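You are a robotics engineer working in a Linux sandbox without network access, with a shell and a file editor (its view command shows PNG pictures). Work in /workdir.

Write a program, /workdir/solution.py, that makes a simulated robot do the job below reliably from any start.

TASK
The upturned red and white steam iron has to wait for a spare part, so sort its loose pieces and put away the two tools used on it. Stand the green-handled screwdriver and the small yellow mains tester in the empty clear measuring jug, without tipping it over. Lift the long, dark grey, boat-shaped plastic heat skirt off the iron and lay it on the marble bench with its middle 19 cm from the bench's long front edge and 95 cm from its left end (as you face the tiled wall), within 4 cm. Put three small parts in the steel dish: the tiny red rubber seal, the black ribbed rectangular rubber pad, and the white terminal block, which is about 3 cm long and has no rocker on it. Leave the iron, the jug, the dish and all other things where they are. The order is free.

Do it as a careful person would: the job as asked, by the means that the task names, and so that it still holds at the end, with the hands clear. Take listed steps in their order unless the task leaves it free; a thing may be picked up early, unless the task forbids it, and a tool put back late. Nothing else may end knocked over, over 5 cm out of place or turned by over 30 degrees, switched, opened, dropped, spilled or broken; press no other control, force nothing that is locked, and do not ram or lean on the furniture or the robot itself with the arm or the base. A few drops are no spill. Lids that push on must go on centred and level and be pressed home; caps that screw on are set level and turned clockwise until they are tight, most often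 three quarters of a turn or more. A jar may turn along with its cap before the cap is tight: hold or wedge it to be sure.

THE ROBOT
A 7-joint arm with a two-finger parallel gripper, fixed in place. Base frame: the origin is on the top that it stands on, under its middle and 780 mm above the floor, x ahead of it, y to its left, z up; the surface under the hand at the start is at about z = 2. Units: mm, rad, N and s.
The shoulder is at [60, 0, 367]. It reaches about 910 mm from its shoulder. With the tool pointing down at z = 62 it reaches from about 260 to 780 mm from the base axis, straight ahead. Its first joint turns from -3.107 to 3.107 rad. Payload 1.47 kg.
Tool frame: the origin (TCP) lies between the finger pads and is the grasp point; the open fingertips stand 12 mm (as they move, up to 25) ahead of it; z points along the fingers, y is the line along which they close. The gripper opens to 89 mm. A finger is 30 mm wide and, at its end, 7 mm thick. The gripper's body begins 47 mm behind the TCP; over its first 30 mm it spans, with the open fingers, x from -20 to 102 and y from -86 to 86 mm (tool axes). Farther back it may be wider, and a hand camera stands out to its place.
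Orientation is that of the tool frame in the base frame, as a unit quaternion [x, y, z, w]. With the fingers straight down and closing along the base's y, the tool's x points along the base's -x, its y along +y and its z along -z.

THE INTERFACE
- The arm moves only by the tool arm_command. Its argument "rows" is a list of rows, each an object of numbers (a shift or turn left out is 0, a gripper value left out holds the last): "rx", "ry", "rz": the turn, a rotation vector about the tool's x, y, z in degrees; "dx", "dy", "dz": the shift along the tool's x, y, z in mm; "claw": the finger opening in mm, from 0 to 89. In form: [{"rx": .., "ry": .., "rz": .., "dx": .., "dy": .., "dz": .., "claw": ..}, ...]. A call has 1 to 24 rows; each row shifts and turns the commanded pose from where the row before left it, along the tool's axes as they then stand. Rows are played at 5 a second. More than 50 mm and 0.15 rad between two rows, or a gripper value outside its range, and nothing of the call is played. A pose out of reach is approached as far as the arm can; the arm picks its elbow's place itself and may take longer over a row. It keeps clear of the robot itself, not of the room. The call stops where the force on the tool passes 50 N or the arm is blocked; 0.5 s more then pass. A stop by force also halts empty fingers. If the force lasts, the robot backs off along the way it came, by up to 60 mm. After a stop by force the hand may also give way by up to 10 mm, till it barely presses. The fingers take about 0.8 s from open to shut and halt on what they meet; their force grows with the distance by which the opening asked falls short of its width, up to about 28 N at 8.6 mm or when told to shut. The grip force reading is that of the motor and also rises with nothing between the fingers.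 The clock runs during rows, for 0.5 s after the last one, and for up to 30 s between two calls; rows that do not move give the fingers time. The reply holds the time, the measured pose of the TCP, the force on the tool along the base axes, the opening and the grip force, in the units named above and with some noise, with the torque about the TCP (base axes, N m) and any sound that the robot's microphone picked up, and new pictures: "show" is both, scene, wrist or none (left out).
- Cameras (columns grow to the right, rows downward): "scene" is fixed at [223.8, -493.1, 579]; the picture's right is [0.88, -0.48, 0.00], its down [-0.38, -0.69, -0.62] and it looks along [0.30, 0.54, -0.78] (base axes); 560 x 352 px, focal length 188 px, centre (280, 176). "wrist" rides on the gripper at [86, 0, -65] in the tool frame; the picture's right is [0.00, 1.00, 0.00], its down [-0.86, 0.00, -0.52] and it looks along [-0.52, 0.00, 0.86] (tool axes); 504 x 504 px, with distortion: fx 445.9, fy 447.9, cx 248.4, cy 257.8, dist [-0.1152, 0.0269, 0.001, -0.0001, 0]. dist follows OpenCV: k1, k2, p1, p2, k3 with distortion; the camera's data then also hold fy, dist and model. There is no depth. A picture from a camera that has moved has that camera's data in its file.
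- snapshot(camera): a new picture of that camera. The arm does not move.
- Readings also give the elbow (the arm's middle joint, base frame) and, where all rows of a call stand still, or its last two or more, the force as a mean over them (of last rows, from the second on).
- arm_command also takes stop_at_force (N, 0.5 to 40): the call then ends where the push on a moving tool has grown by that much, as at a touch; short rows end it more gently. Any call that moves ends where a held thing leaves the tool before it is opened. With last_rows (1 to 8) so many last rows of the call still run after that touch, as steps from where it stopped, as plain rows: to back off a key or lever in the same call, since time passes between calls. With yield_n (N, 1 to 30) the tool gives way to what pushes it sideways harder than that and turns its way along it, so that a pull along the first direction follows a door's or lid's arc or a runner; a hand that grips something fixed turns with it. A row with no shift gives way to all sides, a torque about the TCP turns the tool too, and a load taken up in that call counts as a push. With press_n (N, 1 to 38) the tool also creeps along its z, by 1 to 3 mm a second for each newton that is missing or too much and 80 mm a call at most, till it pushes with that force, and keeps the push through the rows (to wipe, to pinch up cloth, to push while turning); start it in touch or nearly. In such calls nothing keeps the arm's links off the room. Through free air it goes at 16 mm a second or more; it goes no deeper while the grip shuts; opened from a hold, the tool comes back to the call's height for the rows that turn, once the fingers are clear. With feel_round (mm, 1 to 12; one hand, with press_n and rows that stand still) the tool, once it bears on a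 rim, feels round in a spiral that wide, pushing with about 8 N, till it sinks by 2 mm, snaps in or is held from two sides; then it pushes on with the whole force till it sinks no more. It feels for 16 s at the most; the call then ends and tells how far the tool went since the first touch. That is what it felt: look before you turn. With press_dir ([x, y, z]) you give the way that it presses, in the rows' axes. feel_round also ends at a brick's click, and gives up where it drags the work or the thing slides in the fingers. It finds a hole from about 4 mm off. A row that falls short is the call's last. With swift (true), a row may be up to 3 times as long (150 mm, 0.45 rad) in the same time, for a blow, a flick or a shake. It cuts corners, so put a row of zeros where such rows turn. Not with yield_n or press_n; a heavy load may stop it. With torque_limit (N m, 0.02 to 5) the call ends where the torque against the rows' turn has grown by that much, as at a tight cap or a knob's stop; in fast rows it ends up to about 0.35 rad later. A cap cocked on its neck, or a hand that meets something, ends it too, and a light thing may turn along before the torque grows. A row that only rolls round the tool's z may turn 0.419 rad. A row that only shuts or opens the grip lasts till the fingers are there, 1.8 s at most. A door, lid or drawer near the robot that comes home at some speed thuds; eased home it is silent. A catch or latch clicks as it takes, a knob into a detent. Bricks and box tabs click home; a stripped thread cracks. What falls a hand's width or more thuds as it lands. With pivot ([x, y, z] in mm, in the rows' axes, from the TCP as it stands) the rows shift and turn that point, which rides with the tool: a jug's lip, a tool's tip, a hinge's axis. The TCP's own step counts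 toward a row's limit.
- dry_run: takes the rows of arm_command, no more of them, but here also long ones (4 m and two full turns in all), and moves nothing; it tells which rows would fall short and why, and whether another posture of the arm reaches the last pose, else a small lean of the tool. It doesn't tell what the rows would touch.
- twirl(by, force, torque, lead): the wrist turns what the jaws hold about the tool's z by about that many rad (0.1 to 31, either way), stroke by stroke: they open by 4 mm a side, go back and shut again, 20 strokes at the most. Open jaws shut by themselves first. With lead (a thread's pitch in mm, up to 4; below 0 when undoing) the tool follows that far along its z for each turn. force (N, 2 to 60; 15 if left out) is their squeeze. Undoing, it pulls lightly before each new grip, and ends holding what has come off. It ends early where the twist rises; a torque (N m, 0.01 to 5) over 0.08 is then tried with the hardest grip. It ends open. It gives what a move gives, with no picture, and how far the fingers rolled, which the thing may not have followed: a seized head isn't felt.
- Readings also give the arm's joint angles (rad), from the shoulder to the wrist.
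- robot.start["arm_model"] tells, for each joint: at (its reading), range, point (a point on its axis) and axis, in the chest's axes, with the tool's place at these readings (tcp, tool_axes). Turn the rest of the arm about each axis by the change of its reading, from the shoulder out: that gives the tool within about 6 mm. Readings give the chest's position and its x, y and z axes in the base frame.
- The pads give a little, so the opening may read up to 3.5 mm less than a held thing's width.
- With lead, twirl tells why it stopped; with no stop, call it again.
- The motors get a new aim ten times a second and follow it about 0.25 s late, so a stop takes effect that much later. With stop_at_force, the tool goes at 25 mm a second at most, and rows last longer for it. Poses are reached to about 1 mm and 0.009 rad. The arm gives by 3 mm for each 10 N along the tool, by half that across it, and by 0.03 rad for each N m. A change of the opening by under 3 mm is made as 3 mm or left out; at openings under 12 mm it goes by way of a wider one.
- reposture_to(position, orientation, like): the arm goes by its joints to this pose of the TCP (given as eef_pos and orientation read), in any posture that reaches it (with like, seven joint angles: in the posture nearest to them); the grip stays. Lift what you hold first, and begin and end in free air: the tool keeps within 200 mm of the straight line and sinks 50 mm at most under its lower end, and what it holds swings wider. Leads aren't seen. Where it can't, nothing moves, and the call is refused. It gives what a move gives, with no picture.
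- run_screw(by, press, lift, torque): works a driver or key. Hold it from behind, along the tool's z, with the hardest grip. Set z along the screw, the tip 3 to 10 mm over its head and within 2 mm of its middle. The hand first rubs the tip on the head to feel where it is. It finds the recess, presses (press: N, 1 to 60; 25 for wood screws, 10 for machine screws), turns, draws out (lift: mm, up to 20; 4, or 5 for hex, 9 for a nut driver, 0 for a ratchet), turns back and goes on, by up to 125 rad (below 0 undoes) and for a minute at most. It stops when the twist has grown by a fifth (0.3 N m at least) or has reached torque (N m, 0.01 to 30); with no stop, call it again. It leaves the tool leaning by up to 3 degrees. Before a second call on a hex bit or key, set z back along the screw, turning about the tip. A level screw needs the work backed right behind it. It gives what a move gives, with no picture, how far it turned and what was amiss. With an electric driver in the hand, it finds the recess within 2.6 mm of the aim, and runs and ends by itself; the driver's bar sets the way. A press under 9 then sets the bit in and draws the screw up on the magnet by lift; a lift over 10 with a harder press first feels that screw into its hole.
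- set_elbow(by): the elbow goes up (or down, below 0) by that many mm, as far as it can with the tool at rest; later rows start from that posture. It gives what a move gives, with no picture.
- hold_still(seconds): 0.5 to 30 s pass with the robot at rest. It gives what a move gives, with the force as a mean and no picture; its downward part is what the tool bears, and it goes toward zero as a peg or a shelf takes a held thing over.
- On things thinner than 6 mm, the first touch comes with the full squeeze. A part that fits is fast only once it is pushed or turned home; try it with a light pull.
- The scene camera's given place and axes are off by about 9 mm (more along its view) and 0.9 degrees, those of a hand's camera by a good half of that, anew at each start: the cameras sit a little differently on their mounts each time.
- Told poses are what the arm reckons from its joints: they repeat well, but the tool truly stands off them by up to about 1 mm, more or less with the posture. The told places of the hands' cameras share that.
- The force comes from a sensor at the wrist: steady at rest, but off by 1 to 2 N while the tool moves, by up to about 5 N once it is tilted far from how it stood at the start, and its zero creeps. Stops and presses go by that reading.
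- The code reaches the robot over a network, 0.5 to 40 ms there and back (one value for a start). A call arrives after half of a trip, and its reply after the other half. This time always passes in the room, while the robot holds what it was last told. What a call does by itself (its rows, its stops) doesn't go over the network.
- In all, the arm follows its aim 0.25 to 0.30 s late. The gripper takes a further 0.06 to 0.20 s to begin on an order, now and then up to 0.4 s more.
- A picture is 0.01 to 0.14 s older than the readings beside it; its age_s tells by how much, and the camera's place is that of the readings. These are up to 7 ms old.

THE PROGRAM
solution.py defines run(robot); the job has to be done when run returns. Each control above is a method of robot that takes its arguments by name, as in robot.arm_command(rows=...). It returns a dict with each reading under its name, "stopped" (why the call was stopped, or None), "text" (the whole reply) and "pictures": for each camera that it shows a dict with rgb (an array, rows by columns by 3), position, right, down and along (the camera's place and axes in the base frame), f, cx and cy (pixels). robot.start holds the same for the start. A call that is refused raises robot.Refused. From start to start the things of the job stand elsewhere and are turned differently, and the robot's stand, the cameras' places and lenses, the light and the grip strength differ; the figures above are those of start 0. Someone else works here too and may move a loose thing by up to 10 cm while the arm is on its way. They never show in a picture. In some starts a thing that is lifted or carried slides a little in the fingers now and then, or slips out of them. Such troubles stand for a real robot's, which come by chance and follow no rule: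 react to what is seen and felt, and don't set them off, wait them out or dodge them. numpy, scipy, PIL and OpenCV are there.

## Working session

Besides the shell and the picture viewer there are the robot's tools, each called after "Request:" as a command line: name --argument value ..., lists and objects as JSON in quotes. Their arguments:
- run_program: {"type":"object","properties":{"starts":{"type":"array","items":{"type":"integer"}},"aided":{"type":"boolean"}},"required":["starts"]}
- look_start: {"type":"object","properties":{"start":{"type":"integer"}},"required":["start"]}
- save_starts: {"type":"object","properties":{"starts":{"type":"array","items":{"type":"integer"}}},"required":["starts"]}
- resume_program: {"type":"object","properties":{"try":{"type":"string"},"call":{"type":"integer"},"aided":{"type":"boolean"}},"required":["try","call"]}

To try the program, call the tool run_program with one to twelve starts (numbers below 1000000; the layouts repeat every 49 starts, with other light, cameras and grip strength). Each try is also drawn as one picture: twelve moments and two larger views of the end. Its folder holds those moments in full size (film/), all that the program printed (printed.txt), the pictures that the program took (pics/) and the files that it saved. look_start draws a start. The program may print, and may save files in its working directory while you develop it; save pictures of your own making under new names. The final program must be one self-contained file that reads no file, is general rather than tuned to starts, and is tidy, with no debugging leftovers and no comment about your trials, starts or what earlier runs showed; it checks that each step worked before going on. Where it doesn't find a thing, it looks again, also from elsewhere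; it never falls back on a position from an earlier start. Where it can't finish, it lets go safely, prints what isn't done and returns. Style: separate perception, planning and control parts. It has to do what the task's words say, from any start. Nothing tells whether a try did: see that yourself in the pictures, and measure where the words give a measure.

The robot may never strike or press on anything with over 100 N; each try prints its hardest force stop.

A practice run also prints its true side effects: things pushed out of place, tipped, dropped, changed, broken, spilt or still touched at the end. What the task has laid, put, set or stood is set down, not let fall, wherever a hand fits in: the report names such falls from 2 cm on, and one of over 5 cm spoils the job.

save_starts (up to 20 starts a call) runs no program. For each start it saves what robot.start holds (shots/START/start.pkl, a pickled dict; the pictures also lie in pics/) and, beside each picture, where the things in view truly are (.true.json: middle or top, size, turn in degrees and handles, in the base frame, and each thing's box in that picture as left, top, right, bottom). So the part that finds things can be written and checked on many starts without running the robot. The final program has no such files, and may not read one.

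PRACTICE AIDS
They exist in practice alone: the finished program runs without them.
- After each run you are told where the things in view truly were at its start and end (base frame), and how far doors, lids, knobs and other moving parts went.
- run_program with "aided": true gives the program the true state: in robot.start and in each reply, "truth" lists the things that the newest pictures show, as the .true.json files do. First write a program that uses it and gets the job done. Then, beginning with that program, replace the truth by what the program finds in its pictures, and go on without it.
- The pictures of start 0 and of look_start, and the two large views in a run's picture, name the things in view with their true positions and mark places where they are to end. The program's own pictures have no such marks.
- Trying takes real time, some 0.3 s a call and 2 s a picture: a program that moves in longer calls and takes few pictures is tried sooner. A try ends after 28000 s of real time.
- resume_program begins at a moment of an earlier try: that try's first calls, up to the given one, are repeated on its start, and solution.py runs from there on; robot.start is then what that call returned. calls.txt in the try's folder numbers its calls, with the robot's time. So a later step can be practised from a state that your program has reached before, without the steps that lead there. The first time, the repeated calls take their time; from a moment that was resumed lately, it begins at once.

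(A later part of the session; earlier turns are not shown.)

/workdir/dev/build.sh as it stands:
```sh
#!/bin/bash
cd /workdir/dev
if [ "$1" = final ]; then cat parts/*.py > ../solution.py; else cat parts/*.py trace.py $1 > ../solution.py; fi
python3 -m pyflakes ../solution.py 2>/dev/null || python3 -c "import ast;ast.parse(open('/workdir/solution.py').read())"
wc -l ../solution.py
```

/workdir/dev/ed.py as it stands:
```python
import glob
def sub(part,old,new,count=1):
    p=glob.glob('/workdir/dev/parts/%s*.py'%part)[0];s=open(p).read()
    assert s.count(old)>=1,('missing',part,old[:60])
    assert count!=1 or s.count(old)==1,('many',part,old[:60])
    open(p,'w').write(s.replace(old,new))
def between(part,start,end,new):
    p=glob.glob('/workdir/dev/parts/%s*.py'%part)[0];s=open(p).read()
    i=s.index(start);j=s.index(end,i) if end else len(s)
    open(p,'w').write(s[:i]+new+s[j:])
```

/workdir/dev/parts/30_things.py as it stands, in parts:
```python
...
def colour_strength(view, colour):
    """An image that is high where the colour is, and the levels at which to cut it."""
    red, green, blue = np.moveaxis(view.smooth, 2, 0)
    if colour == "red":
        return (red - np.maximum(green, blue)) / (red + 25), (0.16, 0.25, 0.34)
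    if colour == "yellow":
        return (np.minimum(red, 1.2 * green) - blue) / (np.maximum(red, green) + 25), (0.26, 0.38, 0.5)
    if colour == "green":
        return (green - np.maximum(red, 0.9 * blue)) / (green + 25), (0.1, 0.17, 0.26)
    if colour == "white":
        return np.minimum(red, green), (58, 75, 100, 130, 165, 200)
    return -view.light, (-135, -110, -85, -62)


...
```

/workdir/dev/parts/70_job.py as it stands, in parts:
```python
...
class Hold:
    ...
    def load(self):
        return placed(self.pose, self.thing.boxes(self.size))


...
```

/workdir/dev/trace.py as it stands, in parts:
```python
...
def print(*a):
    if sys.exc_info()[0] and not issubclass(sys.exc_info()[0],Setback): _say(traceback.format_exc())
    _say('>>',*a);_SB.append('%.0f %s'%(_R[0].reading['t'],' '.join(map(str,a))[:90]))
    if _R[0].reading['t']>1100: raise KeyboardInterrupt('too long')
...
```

View /workdir/view/a.png

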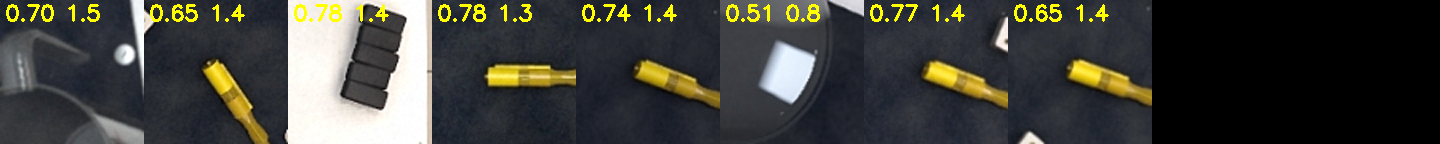

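```bash
cd /workdir/dev; export OMP_NUM_THREADS=1 OPENBLAS_NUM_THREADS=1; python - <<'EOF'
from ed import *
sub('30','return np.minimum(red, green), (58','return np.minimum(np.minimum(red, green), 1.5 * blue), (58')
EOF
(python t45.py 0 & python t45.py 1; wait); python - <<'EOF'
import pickle,collections,numpy as np
rows,ims=[],[]
for k in (0,1):
    r,i=pickle.load(open('/tmp/rows%d.pkl'%k,'rb'));rows+=r;ims+=i
print(len(rows),sum(r[2] for r in rows))
print('true misfit',np.percentile([r[3] for r in rows if r[2]],(50,90,99)).round(2))
f=[r for r in rows if not r[2] and r[3]<0.8]
print(len(f),collections.Counter((r[6],r[5]<0.9) for r in f))
EOF
cat parts/60_control.py parts/70_job.py
```

```text
220 180
true misfit [0.29 0.51 0.74]
3 Counter({('red steam seal', np.False_): 1, ('black ribbed rubber pad', np.False_): 1, ('measuring jug', np.True_): 1})
# ======================================================================================
# Control
# ======================================================================================

class Setback(Exception):
    """A step did not work; the job looks again and tries anew."""


class NoWay(Setback):
    """The arm has no clear way to where it should go."""


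class Arm:
    """Moves the arm and the fingers, and keeps the newest readings."""

    def __init__(self, robot):
        self.robot = robot
        self.reading = robot.start

    @property
    def pose(self):
        return Pose(np.array(self.reading["eef_pos"], float), Rotation.from_quat(self.reading["orientation"]).as_matrix())

    @property
    def q(self):
        return np.array(self.reading["joint angles"], float)

    @property
    def opening(self):
        return float(self.reading["grip_width"])

    def _note(self, reply):
        self.reading = reply
        return reply["stopped"]

    def _play(self, poses, **options):
        """Take the hand through the poses, one to a row; gives why it ended early, or None."""
        rows = []
        for last, pose in zip([self.pose] + poses, poses):
            step = last.inverse() * pose
            rows.append(dict(zip(("dx", "dy", "dz", "rx", "ry", "rz"), map(float, [*step.p, *rotvec_of(step.R) / DEG]))))
        for first in range(0, len(rows), 24):
            stop = self._note(self.robot.arm_command(rows=rows[first:first + 24], **options))
            if stop:
                return stop
        return None

    @staticmethod
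    def _line(start, goal, speed):
        count = int(max(np.linalg.norm(goal.p - start.p) / (speed / 5), start.angle_to(goal) / 0.1)) + 1
        return [start.toward(goal, (i + 1) / count) for i in range(count)]

    def glide(self, goal, speed=150.0, guard=None):
        """Move the hand in a straight line; gives why it ended early, or None."""
        return self._play(self._line(self.pose, goal, speed), **({"stop_at_force": guard} if guard else {}))

    def rub(self, goal, force):
        """Move the hand slowly over a level surface that it keeps pressing down on."""
        return self._play(self._line(self.pose, goal, 15.0), press_n=force, press_dir=(-UP @ self.pose.R).tolist())

    def swing(self, kinematics, q):
        """Go by the joints to the posture; where the robot won't, lead the hand along the same way."""
        pose = kinematics.pose(q)
        try:
            return self._note(self.robot.reposture_to(
                position=pose.p.tolist(), orientation=Rotation.from_matrix(pose.R).as_quat().tolist(), like=q.tolist()))
        except self.robot.Refused:
            marks = [self.pose] + [kinematics.pose(between) for between in np.linspace(self.q, q, 5)[1:]]
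            return self._play([step for a, b in zip(marks, marks[1:]) for step in self._line(a, b, 180.0)])

    def grip(self, opening):
        self._note(self.robot.arm_command(rows=[{"claw": float(np.clip(opening, 0, WIDE_OPEN))}]))

    def wait(self, seconds):
        self._note(self.robot.hold_still(seconds=seconds))

    def picture(self):
        return self.robot.snapshot(camera="wrist")["pictures"]["wrist"]


# ======================================================================================
# The job: moving with a load, looking, handling, and the sequence
# ======================================================================================

TOUCH = 4.0     # N


@dataclass
class Hold:
    """What the hand holds, how it sits in the hand, and the grasp that took it."""
    thing: object
    pose: Pose
    size: tuple
    width: float
    taken_by: Reach

    @property
    def load(self):
        return placed(self.pose, self.thing.boxes(self.size))


class Mover:
    """Takes the hand along clear routes, and notices when its load is gone."""

    def __init__(self, robot, scene):
        self.arm = Arm(robot)
        self.kinematics = Kinematics(robot.start)
        self.planner = Planner(self.kinematics)
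        self.scene = scene
        self.hold = None

    def obstacles(self, without=None, shrink=0.0):
        return Obstacles(self.scene.clouds(without, shrink))

    def _checked(self, stop):
        """Passes on what a move was stopped by, after making sure that the load is still held as it was."""
        slipped = stop is not None and "left the tool" in stop
        hold = self.hold
        if hold and (slipped or self.arm.opening < 0.55 * hold.width):
            self.arm.wait(0.7)
            if self.arm.opening < 1.0:
                self.hold = None
                self.scene.lose(hold.thing, at_height((self.arm.pose * hold.pose)(hold.thing.middle), 10))
                raise Setback(f"the {hold.thing.name} slipped from the fingers")
            if self.arm.opening < 0.55 * hold.width:
                hold.width = self.arm.opening
                raise Setback(f"the {hold.thing.name} has slid in the fingers")
        return None if slipped else stop

    def glide(self, goal, speed=120.0, guard=None):
        return self._checked(self.arm.glide(goal, speed, guard))

    def _hand(self):
        opening = self.arm.opening
        return placed(self.arm.pose, finger_boxes(opening) + palm_boxes(opening) + (self.hold.load if self.hold else []))

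    def _follow(self, route, stride=0.8):
        """Go through the route's postures in short legs, so that the arm keeps to it; tells whether it did."""
        for a, b in zip(route, route[1:]):
            legs = np.linspace(a, b, int(np.abs(b - a).max() / stride) + 2)
            for last, q in zip(legs, legs[1:]):
                stop = self._checked(self.arm.swing(self.kinematics, q))
                if stop:
                    touching = box_points(self._hand(), 15)
                    self.arm.swing(self.kinematics, last)
                    hand = self._hand()
                    self.scene.bumps.append(touching[[gap_to_points(hand, [point]) > 15 for point in touching]])
                    raise Setback(f"the arm was stopped on its way ({stop})")
                if np.abs(self.arm.q - q).max() > 0.35:
                    return False
        return True

    def travel(self, choices, obstacles):
        """Go to the hovering pose of the first of the chosen ways that has a clear route; gives that way.

        Where no route leads out from a low place, the hand first rises.
        """
        load = self.hold.load if self.hold else ()
        for _ in range(3):
            for margin, way in itertools.product((14.0, 5.0), choices):
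                route = self.planner.route(self.arm.q, way.q, obstacles, self.arm.opening, load, margin)
                if route and self._follow(route):
                    return way
            if not choices or lowest(self._hand()) > 200 or self.glide(self.arm.pose.shifted(60 * UP), guard=3 * TOUCH):
                break
        raise NoWay("there is no clear way to go")

    def feel_down(self, way, guarded, beyond):
        """Go from hovering to the way's end or a little beyond, feeling for a touch over the last stretch.

        Gives by how much the hand stayed short of the end. A first touch is tried again to be sure of it.
        """
        line = way.pose.p - way.hover.p
        down = unit(line)

        def short():
            return float((way.pose.p - self.arm.pose.p) @ down)

        def touches(end, speed):
            return self.glide(way.pose.shifted(end * down), speed, TOUCH) is not None

        if not self.glide(way.pose.shifted(-down * min(guarded, np.linalg.norm(line)))):
            if not (touches(-8, 25.0) and touches(-8, 25.0)) and touches(beyond, 12.0) and short() > 3:
                touches(beyond, 12.0)
        return short()


class Lookout:
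    """Moves the hand camera about to find things and to check results."""

    def __init__(self, mover, scene):
        self.mover, self.scene = mover, scene
        self.arm, self.shoulder = mover.arm, mover.kinematics.shoulder
        self.mount = Mount()
        self.surveys = 0

    def view(self):
        view = View(self.arm.picture(), self.mount, self.arm.opening)
        if self.mover.hold is None:
            if len(self.mount.seen) < 20:
                self.mount.learn(view)
            if self.scene.bench:
                self.scene.bench.add(view)
        return view

    def look(self, ways):
        """A view from the best of the camera poses, as a list that is empty if none can be reached."""
        hold, obstacles = self.mover.hold, self.mover.obstacles()
        if hold:
            ways = [replace(way, opening=hold.width, load=hold.load) for way in ways]
        try:
            self.mover.travel(self.mover.planner.choose(ways, obstacles, self.arm.q, need=20, wish=40, most=4), obstacles)
        except NoWay:
            return []
        if hold is None and self.arm.opening < WIDE_OPEN - 5:
            self.arm.grip(WIDE_OPEN)
        return [self.view()]

    def look_at(self, target, distance, sways):
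        return [view for sway in sways for view in self.look(close_views(target, distance, self.shoulder, sway))]

    def survey(self):
        """Look the bench over from high up, each time from other places, and gather leads to what is not found yet."""
        scene, shift = self.scene, (0, 11, -9, 5)[self.surveys % 4]
        self.surveys += 1
        views, edge = [], scene.bench and scene.bench.edge
        for azimuth, radius, lean, roll in SURVEY_STOPS:
            way = wide_view(self.shoulder, azimuth + shift, radius, lean, roll)
            if edge is None and len(views) >= 3:
                edge, _ = find_front_edge(views) or (None, None)
            if -150 < edge.inverse()(way.pose(HAND_CAMERA.p))[1] < WORK_DEPTH - 150 if edge else azimuth < 35:
                views += self.look([way])
        if scene.bench is None:
            front = find_front_edge(views)
            if front is None:
                raise Setback("the bench's front edge was not found")
            scene.bench = Bench(*front, views)
        for thing in (DISH, JUG, SKIRT) + PARTS + TOOLS:
            if thing not in scene.places and thing not in scene.stowed:
                scene.gather_leads(thing, views)

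    def measure_left_end(self):
        """Find the bench's left end, if possible in two views that agree."""
        bench, found = self.scene.bench, []
        for distance, swing in ((500, 115), (500, 135), (300, 110), (700, 130), (400, 95), (650, 110)):
            for view in self.look(corner_views(bench.edge, self.shoulder, distance, swing)):
                found += [x for x in [find_left_end(view, bench.edge)] if x is not None]
            agreeing = [x for x in found if abs(x - found[-1]) < 20]
            if len(agreeing) >= 2:
                found = agreeing
                break
        if not found:
            raise Setback("the bench's left end was not found")
        bench.corner = bench.edge * upright((np.median(found), 0, 0), 0)

    def inspect(self, thing, near, sways=None):
        """Look closely round the point; if the thing is there, notes its place and gives the views."""
        views = self.look_at(near, thing.look_from, sways or ((-13, 13) if thing in (JUG, SKIRT) else (8,)))
        sighting = self.scene.sight(thing, views, near) if views else None
        if sighting:
            self.scene.note(thing, sighting)
        return views if sighting else None

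    def _places_to_look(self, thing):
        """Points round which to look for the thing, and from which sides: where it last was, then ever more widely."""
        scene = self.scene

        def leads():
            while scene.leads.get(thing):
                yield scene.leads[thing][0].pose(thing.middle), None
                scene.leads[thing].pop(0)

        last = scene.places[thing].pose(thing.middle) if thing in scene.places else scene.lost_at.get(thing)
        if last is not None:
            yield last, None
            yield last, (-20, 20)
            scene.lose(thing, last)
            scene.gather_leads(thing, self.look_at(last, 480, (-12, 12)))
        yield from leads()
        if self.mover.hold is None:
            self.survey()
            yield from leads()
        if thing in PARTS:
            for spot in scene.bench.edge([(x, y, 0) for x in range(100, 900, 190) for y in (130, 300, 450)]):
                if 250 < flat_distance(spot, self.shoulder) < 830:
                    yield spot, None

    def locate(self, thing):
        """Find the thing anew; gives the close views that show it, or None if it turns out to be put away."""
        for count, (near, sways) in enumerate(self._places_to_look(thing)):
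            views = self.inspect(thing, near, sways)
            if views:
                return views
            if count == 0 and thing in PARTS + TOOLS and self.put_away([thing]):
                return None
        self.scene.misses.clear()
        raise Setback(f"the {thing.name} was not found")

    def is_still_there(self, vessel):
        """Whether the dish or jug is where it was, as far as the camera shows it from here."""
        view = self.view()
        if not self.scene.shows_well(vessel, view):
            return True
        seen = self.scene.follow_up(vessel, view)
        return seen is not None and flat_distance(seen.pose.p, self.scene.places[vessel].pose.p) < 7

    def put_away(self, things):
        """Which of the things are seen to be where the task wants them."""
        found = self._in_dish(set(things) & set(PARTS)) | self._in_jug(set(things) & set(TOOLS))
        if SKIRT in things and self.locate(SKIRT) and self.scene.skirt_error() < 0.7 * SKIRT_TOLERANCE:
            found.add(SKIRT)
        return found

    def _in_dish(self, parts):
        found = set()
        for sway in (None, -18, 24):
            if found < parts:
                views = self.locate(DISH) if sway is None else self.look_at(
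                    self.scene.places[DISH].pose(DISH.middle), DISH.look_from - 50, (sway,))
                found |= {part for view in views for part in parts - found if self.scene.part_in_dish(part, view)}
        return found

    def _in_jug(self, tools):
        found = set()
        for sways in (None, (-26, 0, 26)):
            if found < tools:
                views = self.locate(JUG) if sways is None else self.look_at(
                    self.scene.places[JUG].pose(JUG.middle), JUG.look_from + 90, sways)
                found |= {tool for tool in tools - found
                          if any(self.scene.tool_in_jug(tool, pair) for pair in itertools.combinations(views, 2))}
        return found


class Handler:
    """Picks things up and sets them down, looking once more before each."""

    # By vessel: the stretch over which to feel for a touch, how far to go beyond the planned end,
    # and how far short of it a touch still counts as the floor.
    FEELING = {DISH: (60, 4, 9), JUG: (200, 6, 22), None: (45, 3, 14)}

    def __init__(self, mover, lookout, scene):
        self.mover, self.lookout, self.scene = mover, lookout, scene
        self.arm, self.planner = mover.arm, mover.planner

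    def _set_downs(self, thing, held, width, size):
        places = self.scene.places
        if thing in PARTS:
            return dish_set_downs(thing, held, width, places[DISH].pose, self.scene.contents(DISH), size)
        if thing in TOOLS:
            return jug_set_downs(thing, held, places[JUG].pose, self.scene.contents(JUG))
        return skirt_set_downs(held, self.scene.bench.corner)

    def _wary(self, ways, most):
        """The ways that keep off the places where the fingertips have met something, as far as may be."""
        risks = [snag_risk(way, self.scene.snags) for way in ways]
        return [replace(way, cost=way.cost + 8 * risk) for way, risk in zip(ways, risks) if risk < most]

    def _grasps(self, thing, shrink, need, risk):
        """Clear grasps that leave a way to set the thing down, best first."""
        place, obstacles, good = self.scene.places[thing], self.mover.obstacles(thing, shrink), []
        ways = (part_grasps(place.pose, place.size) if thing in PARTS else
                tool_grasps(thing, place.pose) if thing in TOOLS else skirt_grasps(place.pose))
        for way in self.planner.choose(self._wary(ways, risk), obstacles, self.arm.q, need, most=12):
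            if len(good) < (8 if thing in TOOLS else 3):
                set_downs = self._set_downs(thing, way.pose.inverse() * place.pose, way.width, place.size)
                good += [replace(way, cost=way.cost + set_down.cost) for set_down
                         in self.planner.choose(set_downs, obstacles, way.q, min(need, 2.5), most=1)]
        return sorted(good, key=lambda way: way.cost)

    def _come_down(self, thing, choices, shrink):
        """Bring the fingers to the thing in one of the chosen ways, as corrected by a last look from above it.

        Gives that way and the thing's pose.
        """
        mover, planned, obstacles = self.mover, self.scene.places[thing].pose, self.mover.obstacles(thing, shrink)
        way = mover.travel(choices, mover.obstacles())
        self.arm.grip(way.opening or 40)
        seen = self.scene.follow_up(thing, self.lookout.view())
        if seen is None:
            raise Setback(f"the {thing.name} is no longer where it was")
        change = correction(thing, planned, seen.pose)
        way = replace(way, pose=change * way.pose, hover=change * way.hover, away=change * way.away)
        if np.linalg.norm(rotvec_of(change.R)) > 20 * DEG or self.planner.hand_gap(way, obstacles, -2.0) < -2.0:
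            raise Setback(f"the {thing.name} has shifted")
        if not way.opening:
            self.arm.grip(0)
        beyond, slack = (2, 6.5) if thing is SKIRT else (0, 3.5)        # the skirt's height is known less well
        if mover.feel_down(way, 48, beyond) > slack:
            self.scene.snags.append(self.arm.pose(fingertip_points(way.opening)))
            self.scene.misses.append((thing, planned.p))
            mover.glide(way.hover)
            raise Setback(f"the fingers met something over the {thing.name}")
        return way, change * planned

    def _slide_out(self, part):
        """Slide a part toward more room or into reach, if there is a way to; tells whether there was."""
        place, shoulder = self.scene.places[part], self.lookout.shoulder
        if flat_distance(place.pose.p, shoulder) > UPRIGHT_REACH:
            ways, force = part_pulls(place.pose, place.size, shoulder), 6.0
        else:
            ways, force = part_drags(place.pose, place.size, self.mover.obstacles(part)), 3.0
        for shrink, need in ((0, 2.0), (4, 0.5)):
            choices = self.planner.choose(self._wary(ways, 1.0), self.mover.obstacles(part, shrink), self.arm.q, need)
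            if choices:
                way, _ = self._come_down(part, choices, shrink)
                self.arm.rub(self.arm.pose.shifted(way.away.p - way.pose.p), force)
                self.mover.glide(self.arm.pose.shifted(way.hover.p - way.pose.p))
                return True
        return False

    def _plan_grasp(self, thing):
        """The best grasps, and by how much the clutter was shrunk for them; a cramped part is first slid out."""
        for _ in range(4):
            choices = self._grasps(thing, 0, 4.0, 0.3)
            if choices:
                return choices, 0
            if thing not in PARTS or not self._slide_out(thing):
                break
            if not self.lookout.locate(thing):
                raise Setback(f"the {thing.name} is no longer where it was")
        for shrink, risk in ((0, 0.7), (5, 0.7), (12, 1.5), (30, np.inf)):
            choices = self._grasps(thing, shrink, 0.5, risk)
            if choices:
                return choices, shrink
        raise NoWay(f"there is no clear way to take the {thing.name}")

    def pick_up(self, thing):
        way, pose = self._come_down(thing, *self._plan_grasp(thing))
        self.arm.grip(0)
        width = self.arm.opening
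        if not max(2.0, way.width - max(5.5, 0.13 * way.width)) < width < way.width + 4:
            self.scene.misses.append((thing, pose.p))
            self.arm.grip(way.opening)
            self.mover.glide(way.hover)
            raise Setback(f"the fingers did not close on the {thing.name}, but to {width:.0f} mm")
        self.mover.hold = Hold(thing, self.arm.pose.inverse() * pose, self.scene.places.pop(thing).size, width, way)
        self.mover.glide(way.away, 70.0)

    def _release(self, way):
        hold, self.mover.hold = self.mover.hold, None
        self.scene.note(hold.thing, Sighting(self.arm.pose * hold.pose, 1.0, hold.size))
        self.arm.grip(way.opening)
        self.arm.wait(0.5)
        self.mover.glide(way.away or way.hover, 60.0)

    def _find_again(self, vessel):
        near = self.scene.places[vessel].pose(vessel.middle)
        views = self.lookout.inspect(vessel, near, (8,)) or self.lookout.locate(vessel)
        for part in set(self.scene.stowed) & set(PARTS) if vessel is DISH else ():
            self.scene.part_in_dish(part, views[-1])

    def set_down(self):
        """Carry the held thing to its place, and let go when it stands there."""
        mover, hold = self.mover, self.mover.hold
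        vessel, met = vessel_for(hold.thing), []
        guarded, beyond, slack = self.FEELING[vessel]
        for turn_ in range(4):
            if vessel is JUG or (vessel and turn_):
                self._find_again(vessel)
            obstacles = Obstacles(self.scene.clouds() + met)
            ways = self._set_downs(hold.thing, hold.pose, hold.width, hold.size)
            way = mover.travel(self.planner.choose(ways, obstacles, self.arm.q, most=4) or
                               self.planner.choose(ways, obstacles, self.arm.q, need=0.3, most=4), obstacles)
            if vessel and not self.lookout.is_still_there(vessel):
                continue
            if mover.feel_down(way, guarded, beyond) < slack + 6 * (turn_ >= 2):
                return self._release(way)
            touched = self.arm.pose(box_points(hold.load, 10))
            met.append(touched[touched[:, 2] < touched[:, 2].min() + 5])
            mover.glide(way.hover, 70.0)
        raise Setback(f"the {hold.thing.name} could not be set down")

    def let_go_safely(self):
        """Lay what is still held back where it came from, or else right below, and lift the hand off the bench."""
        mover = self.mover
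        if mover.hold:
            taken, obstacles = mover.hold.taken_by, mover.obstacles(shrink=30)
            way = replace(taken, hover=taken.away, away=taken.hover)
            try:
                mover.travel(self.planner.choose([way], obstacles, self.arm.q, need=-10), obstacles)
            except NoWay:
                here = self.arm.pose
                way = replace(way, pose=here.shifted(-UP * lowest(placed(here, mover.hold.load))), hover=here, away=here)
            mover.feel_down(way, np.inf, 1)
            self._release(way)
        if self.arm.pose.p[2] < 80:
            mover.glide(self.arm.pose.shifted(UP * (90 - self.arm.pose.p[2])), 60.0)


class Job:
    """Small parts first, as they may lie in the way of the rest; the short tool before the long one."""

    THINGS = PARTS + TOOLS + (SKIRT,)
    ROUNDS, ATTEMPTS = 3, 4

    def __init__(self, robot):
        self.scene = Scene()
        self.mover = Mover(robot, self.scene)
        self.lookout = Lookout(self.mover, self.scene)
        self.handler = Handler(self.mover, self.lookout, self.scene)
        self.done = set()

    def prepare(self, thing):
        """Make sure of the bench and of the place that the thing goes to."""
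        scene, lookout = self.scene, self.lookout
        if scene.bench is None:
            lookout.survey()
            for vessel in (DISH, JUG):
                self.guarded(lookout.locate, vessel)
        if thing is SKIRT and scene.bench.corner is None:
            lookout.measure_left_end()
        if thing is not SKIRT and vessel_for(thing) not in scene.places:
            lookout.locate(vessel_for(thing))

    def put_away(self, thing):
        self.prepare(thing)
        if self.lookout.locate(thing) and not (thing is SKIRT and self.scene.skirt_error() < 0.7 * SKIRT_TOLERANCE):
            self.handler.pick_up(thing)
            self.handler.set_down()
            if not self.lookout.put_away([thing]):
                raise Setback(f"the {thing.name} is not seen in its place")
        self.done.add(thing)

    def check_again(self, thing_group):
        things = self.done & set(thing_group)
        self.done -= things
        self.done |= self.lookout.put_away(things)

    def guarded(self, step, *arguments):
        """Run a step; whatever goes wrong in it, say so and get the hand empty and clear."""
        for action in [lambda: step(*arguments)] + [self.handler.let_go_safely] * 3:
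            try:
                return action()
            except Exception as trouble:
                print(trouble if isinstance(trouble, Setback) else repr(trouble))

    def run(self):
        for _ in range(self.ROUNDS):
            for thing, _ in itertools.product(self.THINGS, range(self.ATTEMPTS)):
                if thing not in self.done:
                    self.guarded(self.put_away, thing)
            for group in (PARTS, TOOLS):
                self.guarded(self.check_again, group)
            if len(self.done) == len(self.THINGS):
                print("All is put away.")
                return
        for thing in self.THINGS:
            if thing not in self.done:
                print(f"Not done: the {thing.name} is not seen in its place.")


def run(robot):
    Job(robot).run()
```

```bash
cd /workdir/dev; ./build.sh; cat trace.py | head -80; grep -n "slipped\|>>" ../runs/033_start330/trace.txt | head -20; ls ../runs/033_start330; sed -n 1,12p ../runs/033_start330/calls.txt
```

```text
2323 ../solution.py


# ---------------------------------------------------------------- development trace
import pickle, time, traceback, sys
_LOG=[];_CTX=[];_T={};_R=[None]
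_NAMES={SEAL:'red steam seal',BLOCK:'terminal block',PAD:'black ribbed rubber pad',DISH:'steel parts dish',SKIRT:'iron heat skirt',JUG:'measuring jug',TESTER:'yellow mains tester',SCREWDRIVER:'green screwdriver'}
def _f(v): return '('+' '.join('%.0f'%x for x in v)+')'
import builtins
_OUT=open('trace.txt','w')
def _say(*a): builtins.print('%5.0f'%_R[0].reading['t'],*a,file=_OUT,flush=True)
_SB=[]
def print(*a):
    if sys.exc_info()[0] and not issubclass(sys.exc_info()[0],Setback): _say(traceback.format_exc())
    _say('>>',*a);_SB.append('%.0f %s'%(_R[0].reading['t'],' '.join(map(str,a))[:90]))
    if _R[0].reading['t']>1100: raise KeyboardInterrupt('too long')
def _picture(self,camera='wrist'):
    r=self.robot.snapshot(camera=camera);p=r['pictures'][camera]
    for t in r.get('truth') or []: _T[t['name']]=t
    q=dict(p);q['rgb']=cv2.imencode('.jpg',p['rgb'],[cv2.IMWRITE_JPEG_QUALITY,98,cv2.IMWRITE_JPEG_SAMPLING_FACTOR,cv2.IMWRITE_JPEG_SAMPLING_FACTOR_444])[1]
    _LOG.append(dict(pic=q,opening=self.opening,truth={t['name']:t for t in r.get('truth') or []},ctx=list(_CTX),t=self.reading['t'],q=self.q,hand=(self.pose.p,self.pose.R),mount=_J[0].lookout.mount.error.copy(),held=_J[0].mover.hold and _J[0].mover.hold.thing.name))
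    return p
Arm.picture=_picture
def _err(thing,s):
    if s is None: return 'None'
    c=s.pose([thing.length/2,0,0]) if thing in TOOLS else s.pose([14,0,0]) if thing is JUG else s.pose.p
    t=_T.get(_NAMES[thing]);e=''
    if t: e=' ERR %s'%_f(c[:2]-t['centre'][:2])
    return '%s %.0f° m%.2f%s%s'%(_f(c),bearing(s.pose.R[:,0])/DEG,s.misfit,'' if s.size in (None,getattr(thing,'size',None)) else ' '+str(s.size),e)
def _wrap(cls,name,show=None,ctx=False):
    f=getattr(cls,name)
    def g(self,*a,**k):
        if ctx: _CTX.append((name,)+tuple(x.name for x in a[:1] if hasattr(x,'name')))
        t=time.process_time()
        try: r=f(self,*a,**k)
        finally:
            if ctx: _CTX.pop()
        if show:
            m=show(self,r,*a,**k)
            if m: _say(m,'[%.0fs]'%(time.process_time()-t) if time.process_time()-t>4 else '')
        return r
    setattr(cls,name,g)
def _way(w): return 'p%s z%s x%s c%.1f q%s'%(_f(w.pose.p),_f(w.pose.R[:,2]*100),_f(w.pose.R[:,0]*100),w.cost,_f(w.q/DEG))
_wrap(Scene,'sight',lambda s,r,th,v,near:'sight %s #%d x%d: %s'%(th.colour if hasattr(th,'colour') else th.name,len(_LOG)-1,len(v),_err(th,r)))
_wrap(Scene,'follow_up',lambda s,r,th,v:'  follow #%d: %s'%(len(_LOG)-1,_err(th,r)))
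_wrap(Scene,'gather_leads',lambda s,r,th,v:'leads %s: %s'%(th.name,' | '.join(_err(th,l) for l in s.leads[th])))
_wrap(Scene,'part_in_dish',lambda s,r,th,v:'  in dish #%d %s: %s'%(len(_LOG)-1,th.colour,r and '%s m%.2f'%(_f(s.stowed[th].pose.p),s.stowed[th].misfit)))
_wrap(Scene,'tool_in_jug',lambda s,r,th,v:'  in jug #%d %s: %s %s'%(len(_LOG)-1,th.colour,r and 'tilt %.0f'%(np.arccos(-s.stowed[th].pose.R[2,0])/DEG),{k:_T[_NAMES[th]][k] for k in('centre','tilt')} if _NAMES[th] in _T else ''))
_wrap(Scene,'skirt_error',lambda s,r:'  skirt error %.0f'%r)
_wrap(Mover,'feel_down',lambda s,r,w,*a:'  down %s short %.1f'%(_way(w) if w.q is not None else '',r))
_wrap(Handler,'_grasps',lambda s,r,th,*a:'  grasps %d %s'%(len(r),a))
_wrap(Handler,'_slide_out',lambda s,r,th:'  slid %s'%r)
_wrap(Handler,'pick_up',lambda s,r,th:'  holds w %.1f'%s.arm.opening,True)
_wrap(Handler,'set_down',None,True)
_wrap(Lookout,'survey',lambda s,r:'survey done, mat %s edge %s %.1f mount %s'%(_f(s.scene.bench.mat_corner),_f(s.scene.bench.edge.p),bearing(s.scene.bench.edge.R[:,0])/DEG,s.mount.error.round(1)),True)
_wrap(Lookout,'measure_left_end',lambda s,r:'corner %s goal %s'%(_f(s.scene.bench.corner.p),_f(s.scene.bench.corner([950,190,0]))),True)
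_wrap(Lookout,'inspect',None,True);_wrap(Lookout,'put_away',None,True)
_wrap(Lookout,'look',lambda s,r,w:None if r else '  !! no view')
_play=Arm._play
def _pl(self,poses,**k):
    import sys
    if sys._getframe(1).f_code.co_name=='swing': _say('  !! refused; glide from',_f(self.q/DEG),'to',_f(poses[-1].p))
    return _play(self,poses,**k)
Arm._play=_pl
_wrap(Mover,'_follow',lambda s,r,route:None if r else '  !! off posture %s want %s'%(_f(s.arm.q/DEG),_f(route[-1]/DEG)))
_note=Arm._note
def _nt(self,r):
    st=_note(self,r)
    if st and 'as was asked' not in st: _say('  !! stop',st[:90],_f(self.pose.p),'f',self.reading['force'])
    return st
Arm._note=_nt
_J=[None]
def run(robot):
    j=_J[0]=Job(robot);_R[0]=j.mover.arm
    for t in robot.start.get('truth') or []: _T[t['name']]=t
    try: j.run()
    except BaseException: _say(traceback.format_exc());_SB.append(traceback.format_exc()[-300:])
    builtins.print(' | '.join(_SB[:6]+['...%d'%len(_SB)]+_SB[-2:] if len(_SB)>8 else _SB),'cpu %.0f'%time.process_time())
    _say('cpu %.0f'%time.process_time(),'mount',j.lookout.mount.error.round(1))
    pickle.dump(dict(log=_LOG,start={k:v for k,v in robot.start.items() if k!='pictures'}),open('log.pkl','wb'))
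16:   68 >> the fingers did not close on the black rubber pad, but to 0 mm
43:  166 >> the black rubber pad was not found
72:  274 >> the black rubber pad was not found
100:  374 >> the black rubber pad was not found
147:  638 >> the heat skirt slipped from the fingers
155:  672 >> there is no clear way to go
164:  724 >> there is no clear way to go
173:  772 >> there is no clear way to go
203:  910 >> the black rubber pad was not found
226: 1018 >> the black rubber pad was not found
248: 1121 >> the black rubber pad was not found
calls.txt
film
film.png
log.pkl
pics
printed.txt
solution.py
trace.txt
1 1.6 s reposture_to
2 3.0 s reposture_to
3 4.5 s reposture_to
4 6.0 s reposture_to
5 6.0 s snapshot
6 8.4 s reposture_to
7 8.4 s snapshot
8 10.7 s reposture_to
9 12.0 s reposture_to
10 12.1 s snapshot
11 14.1 s reposture_to
12 14.2 s snapshot
```

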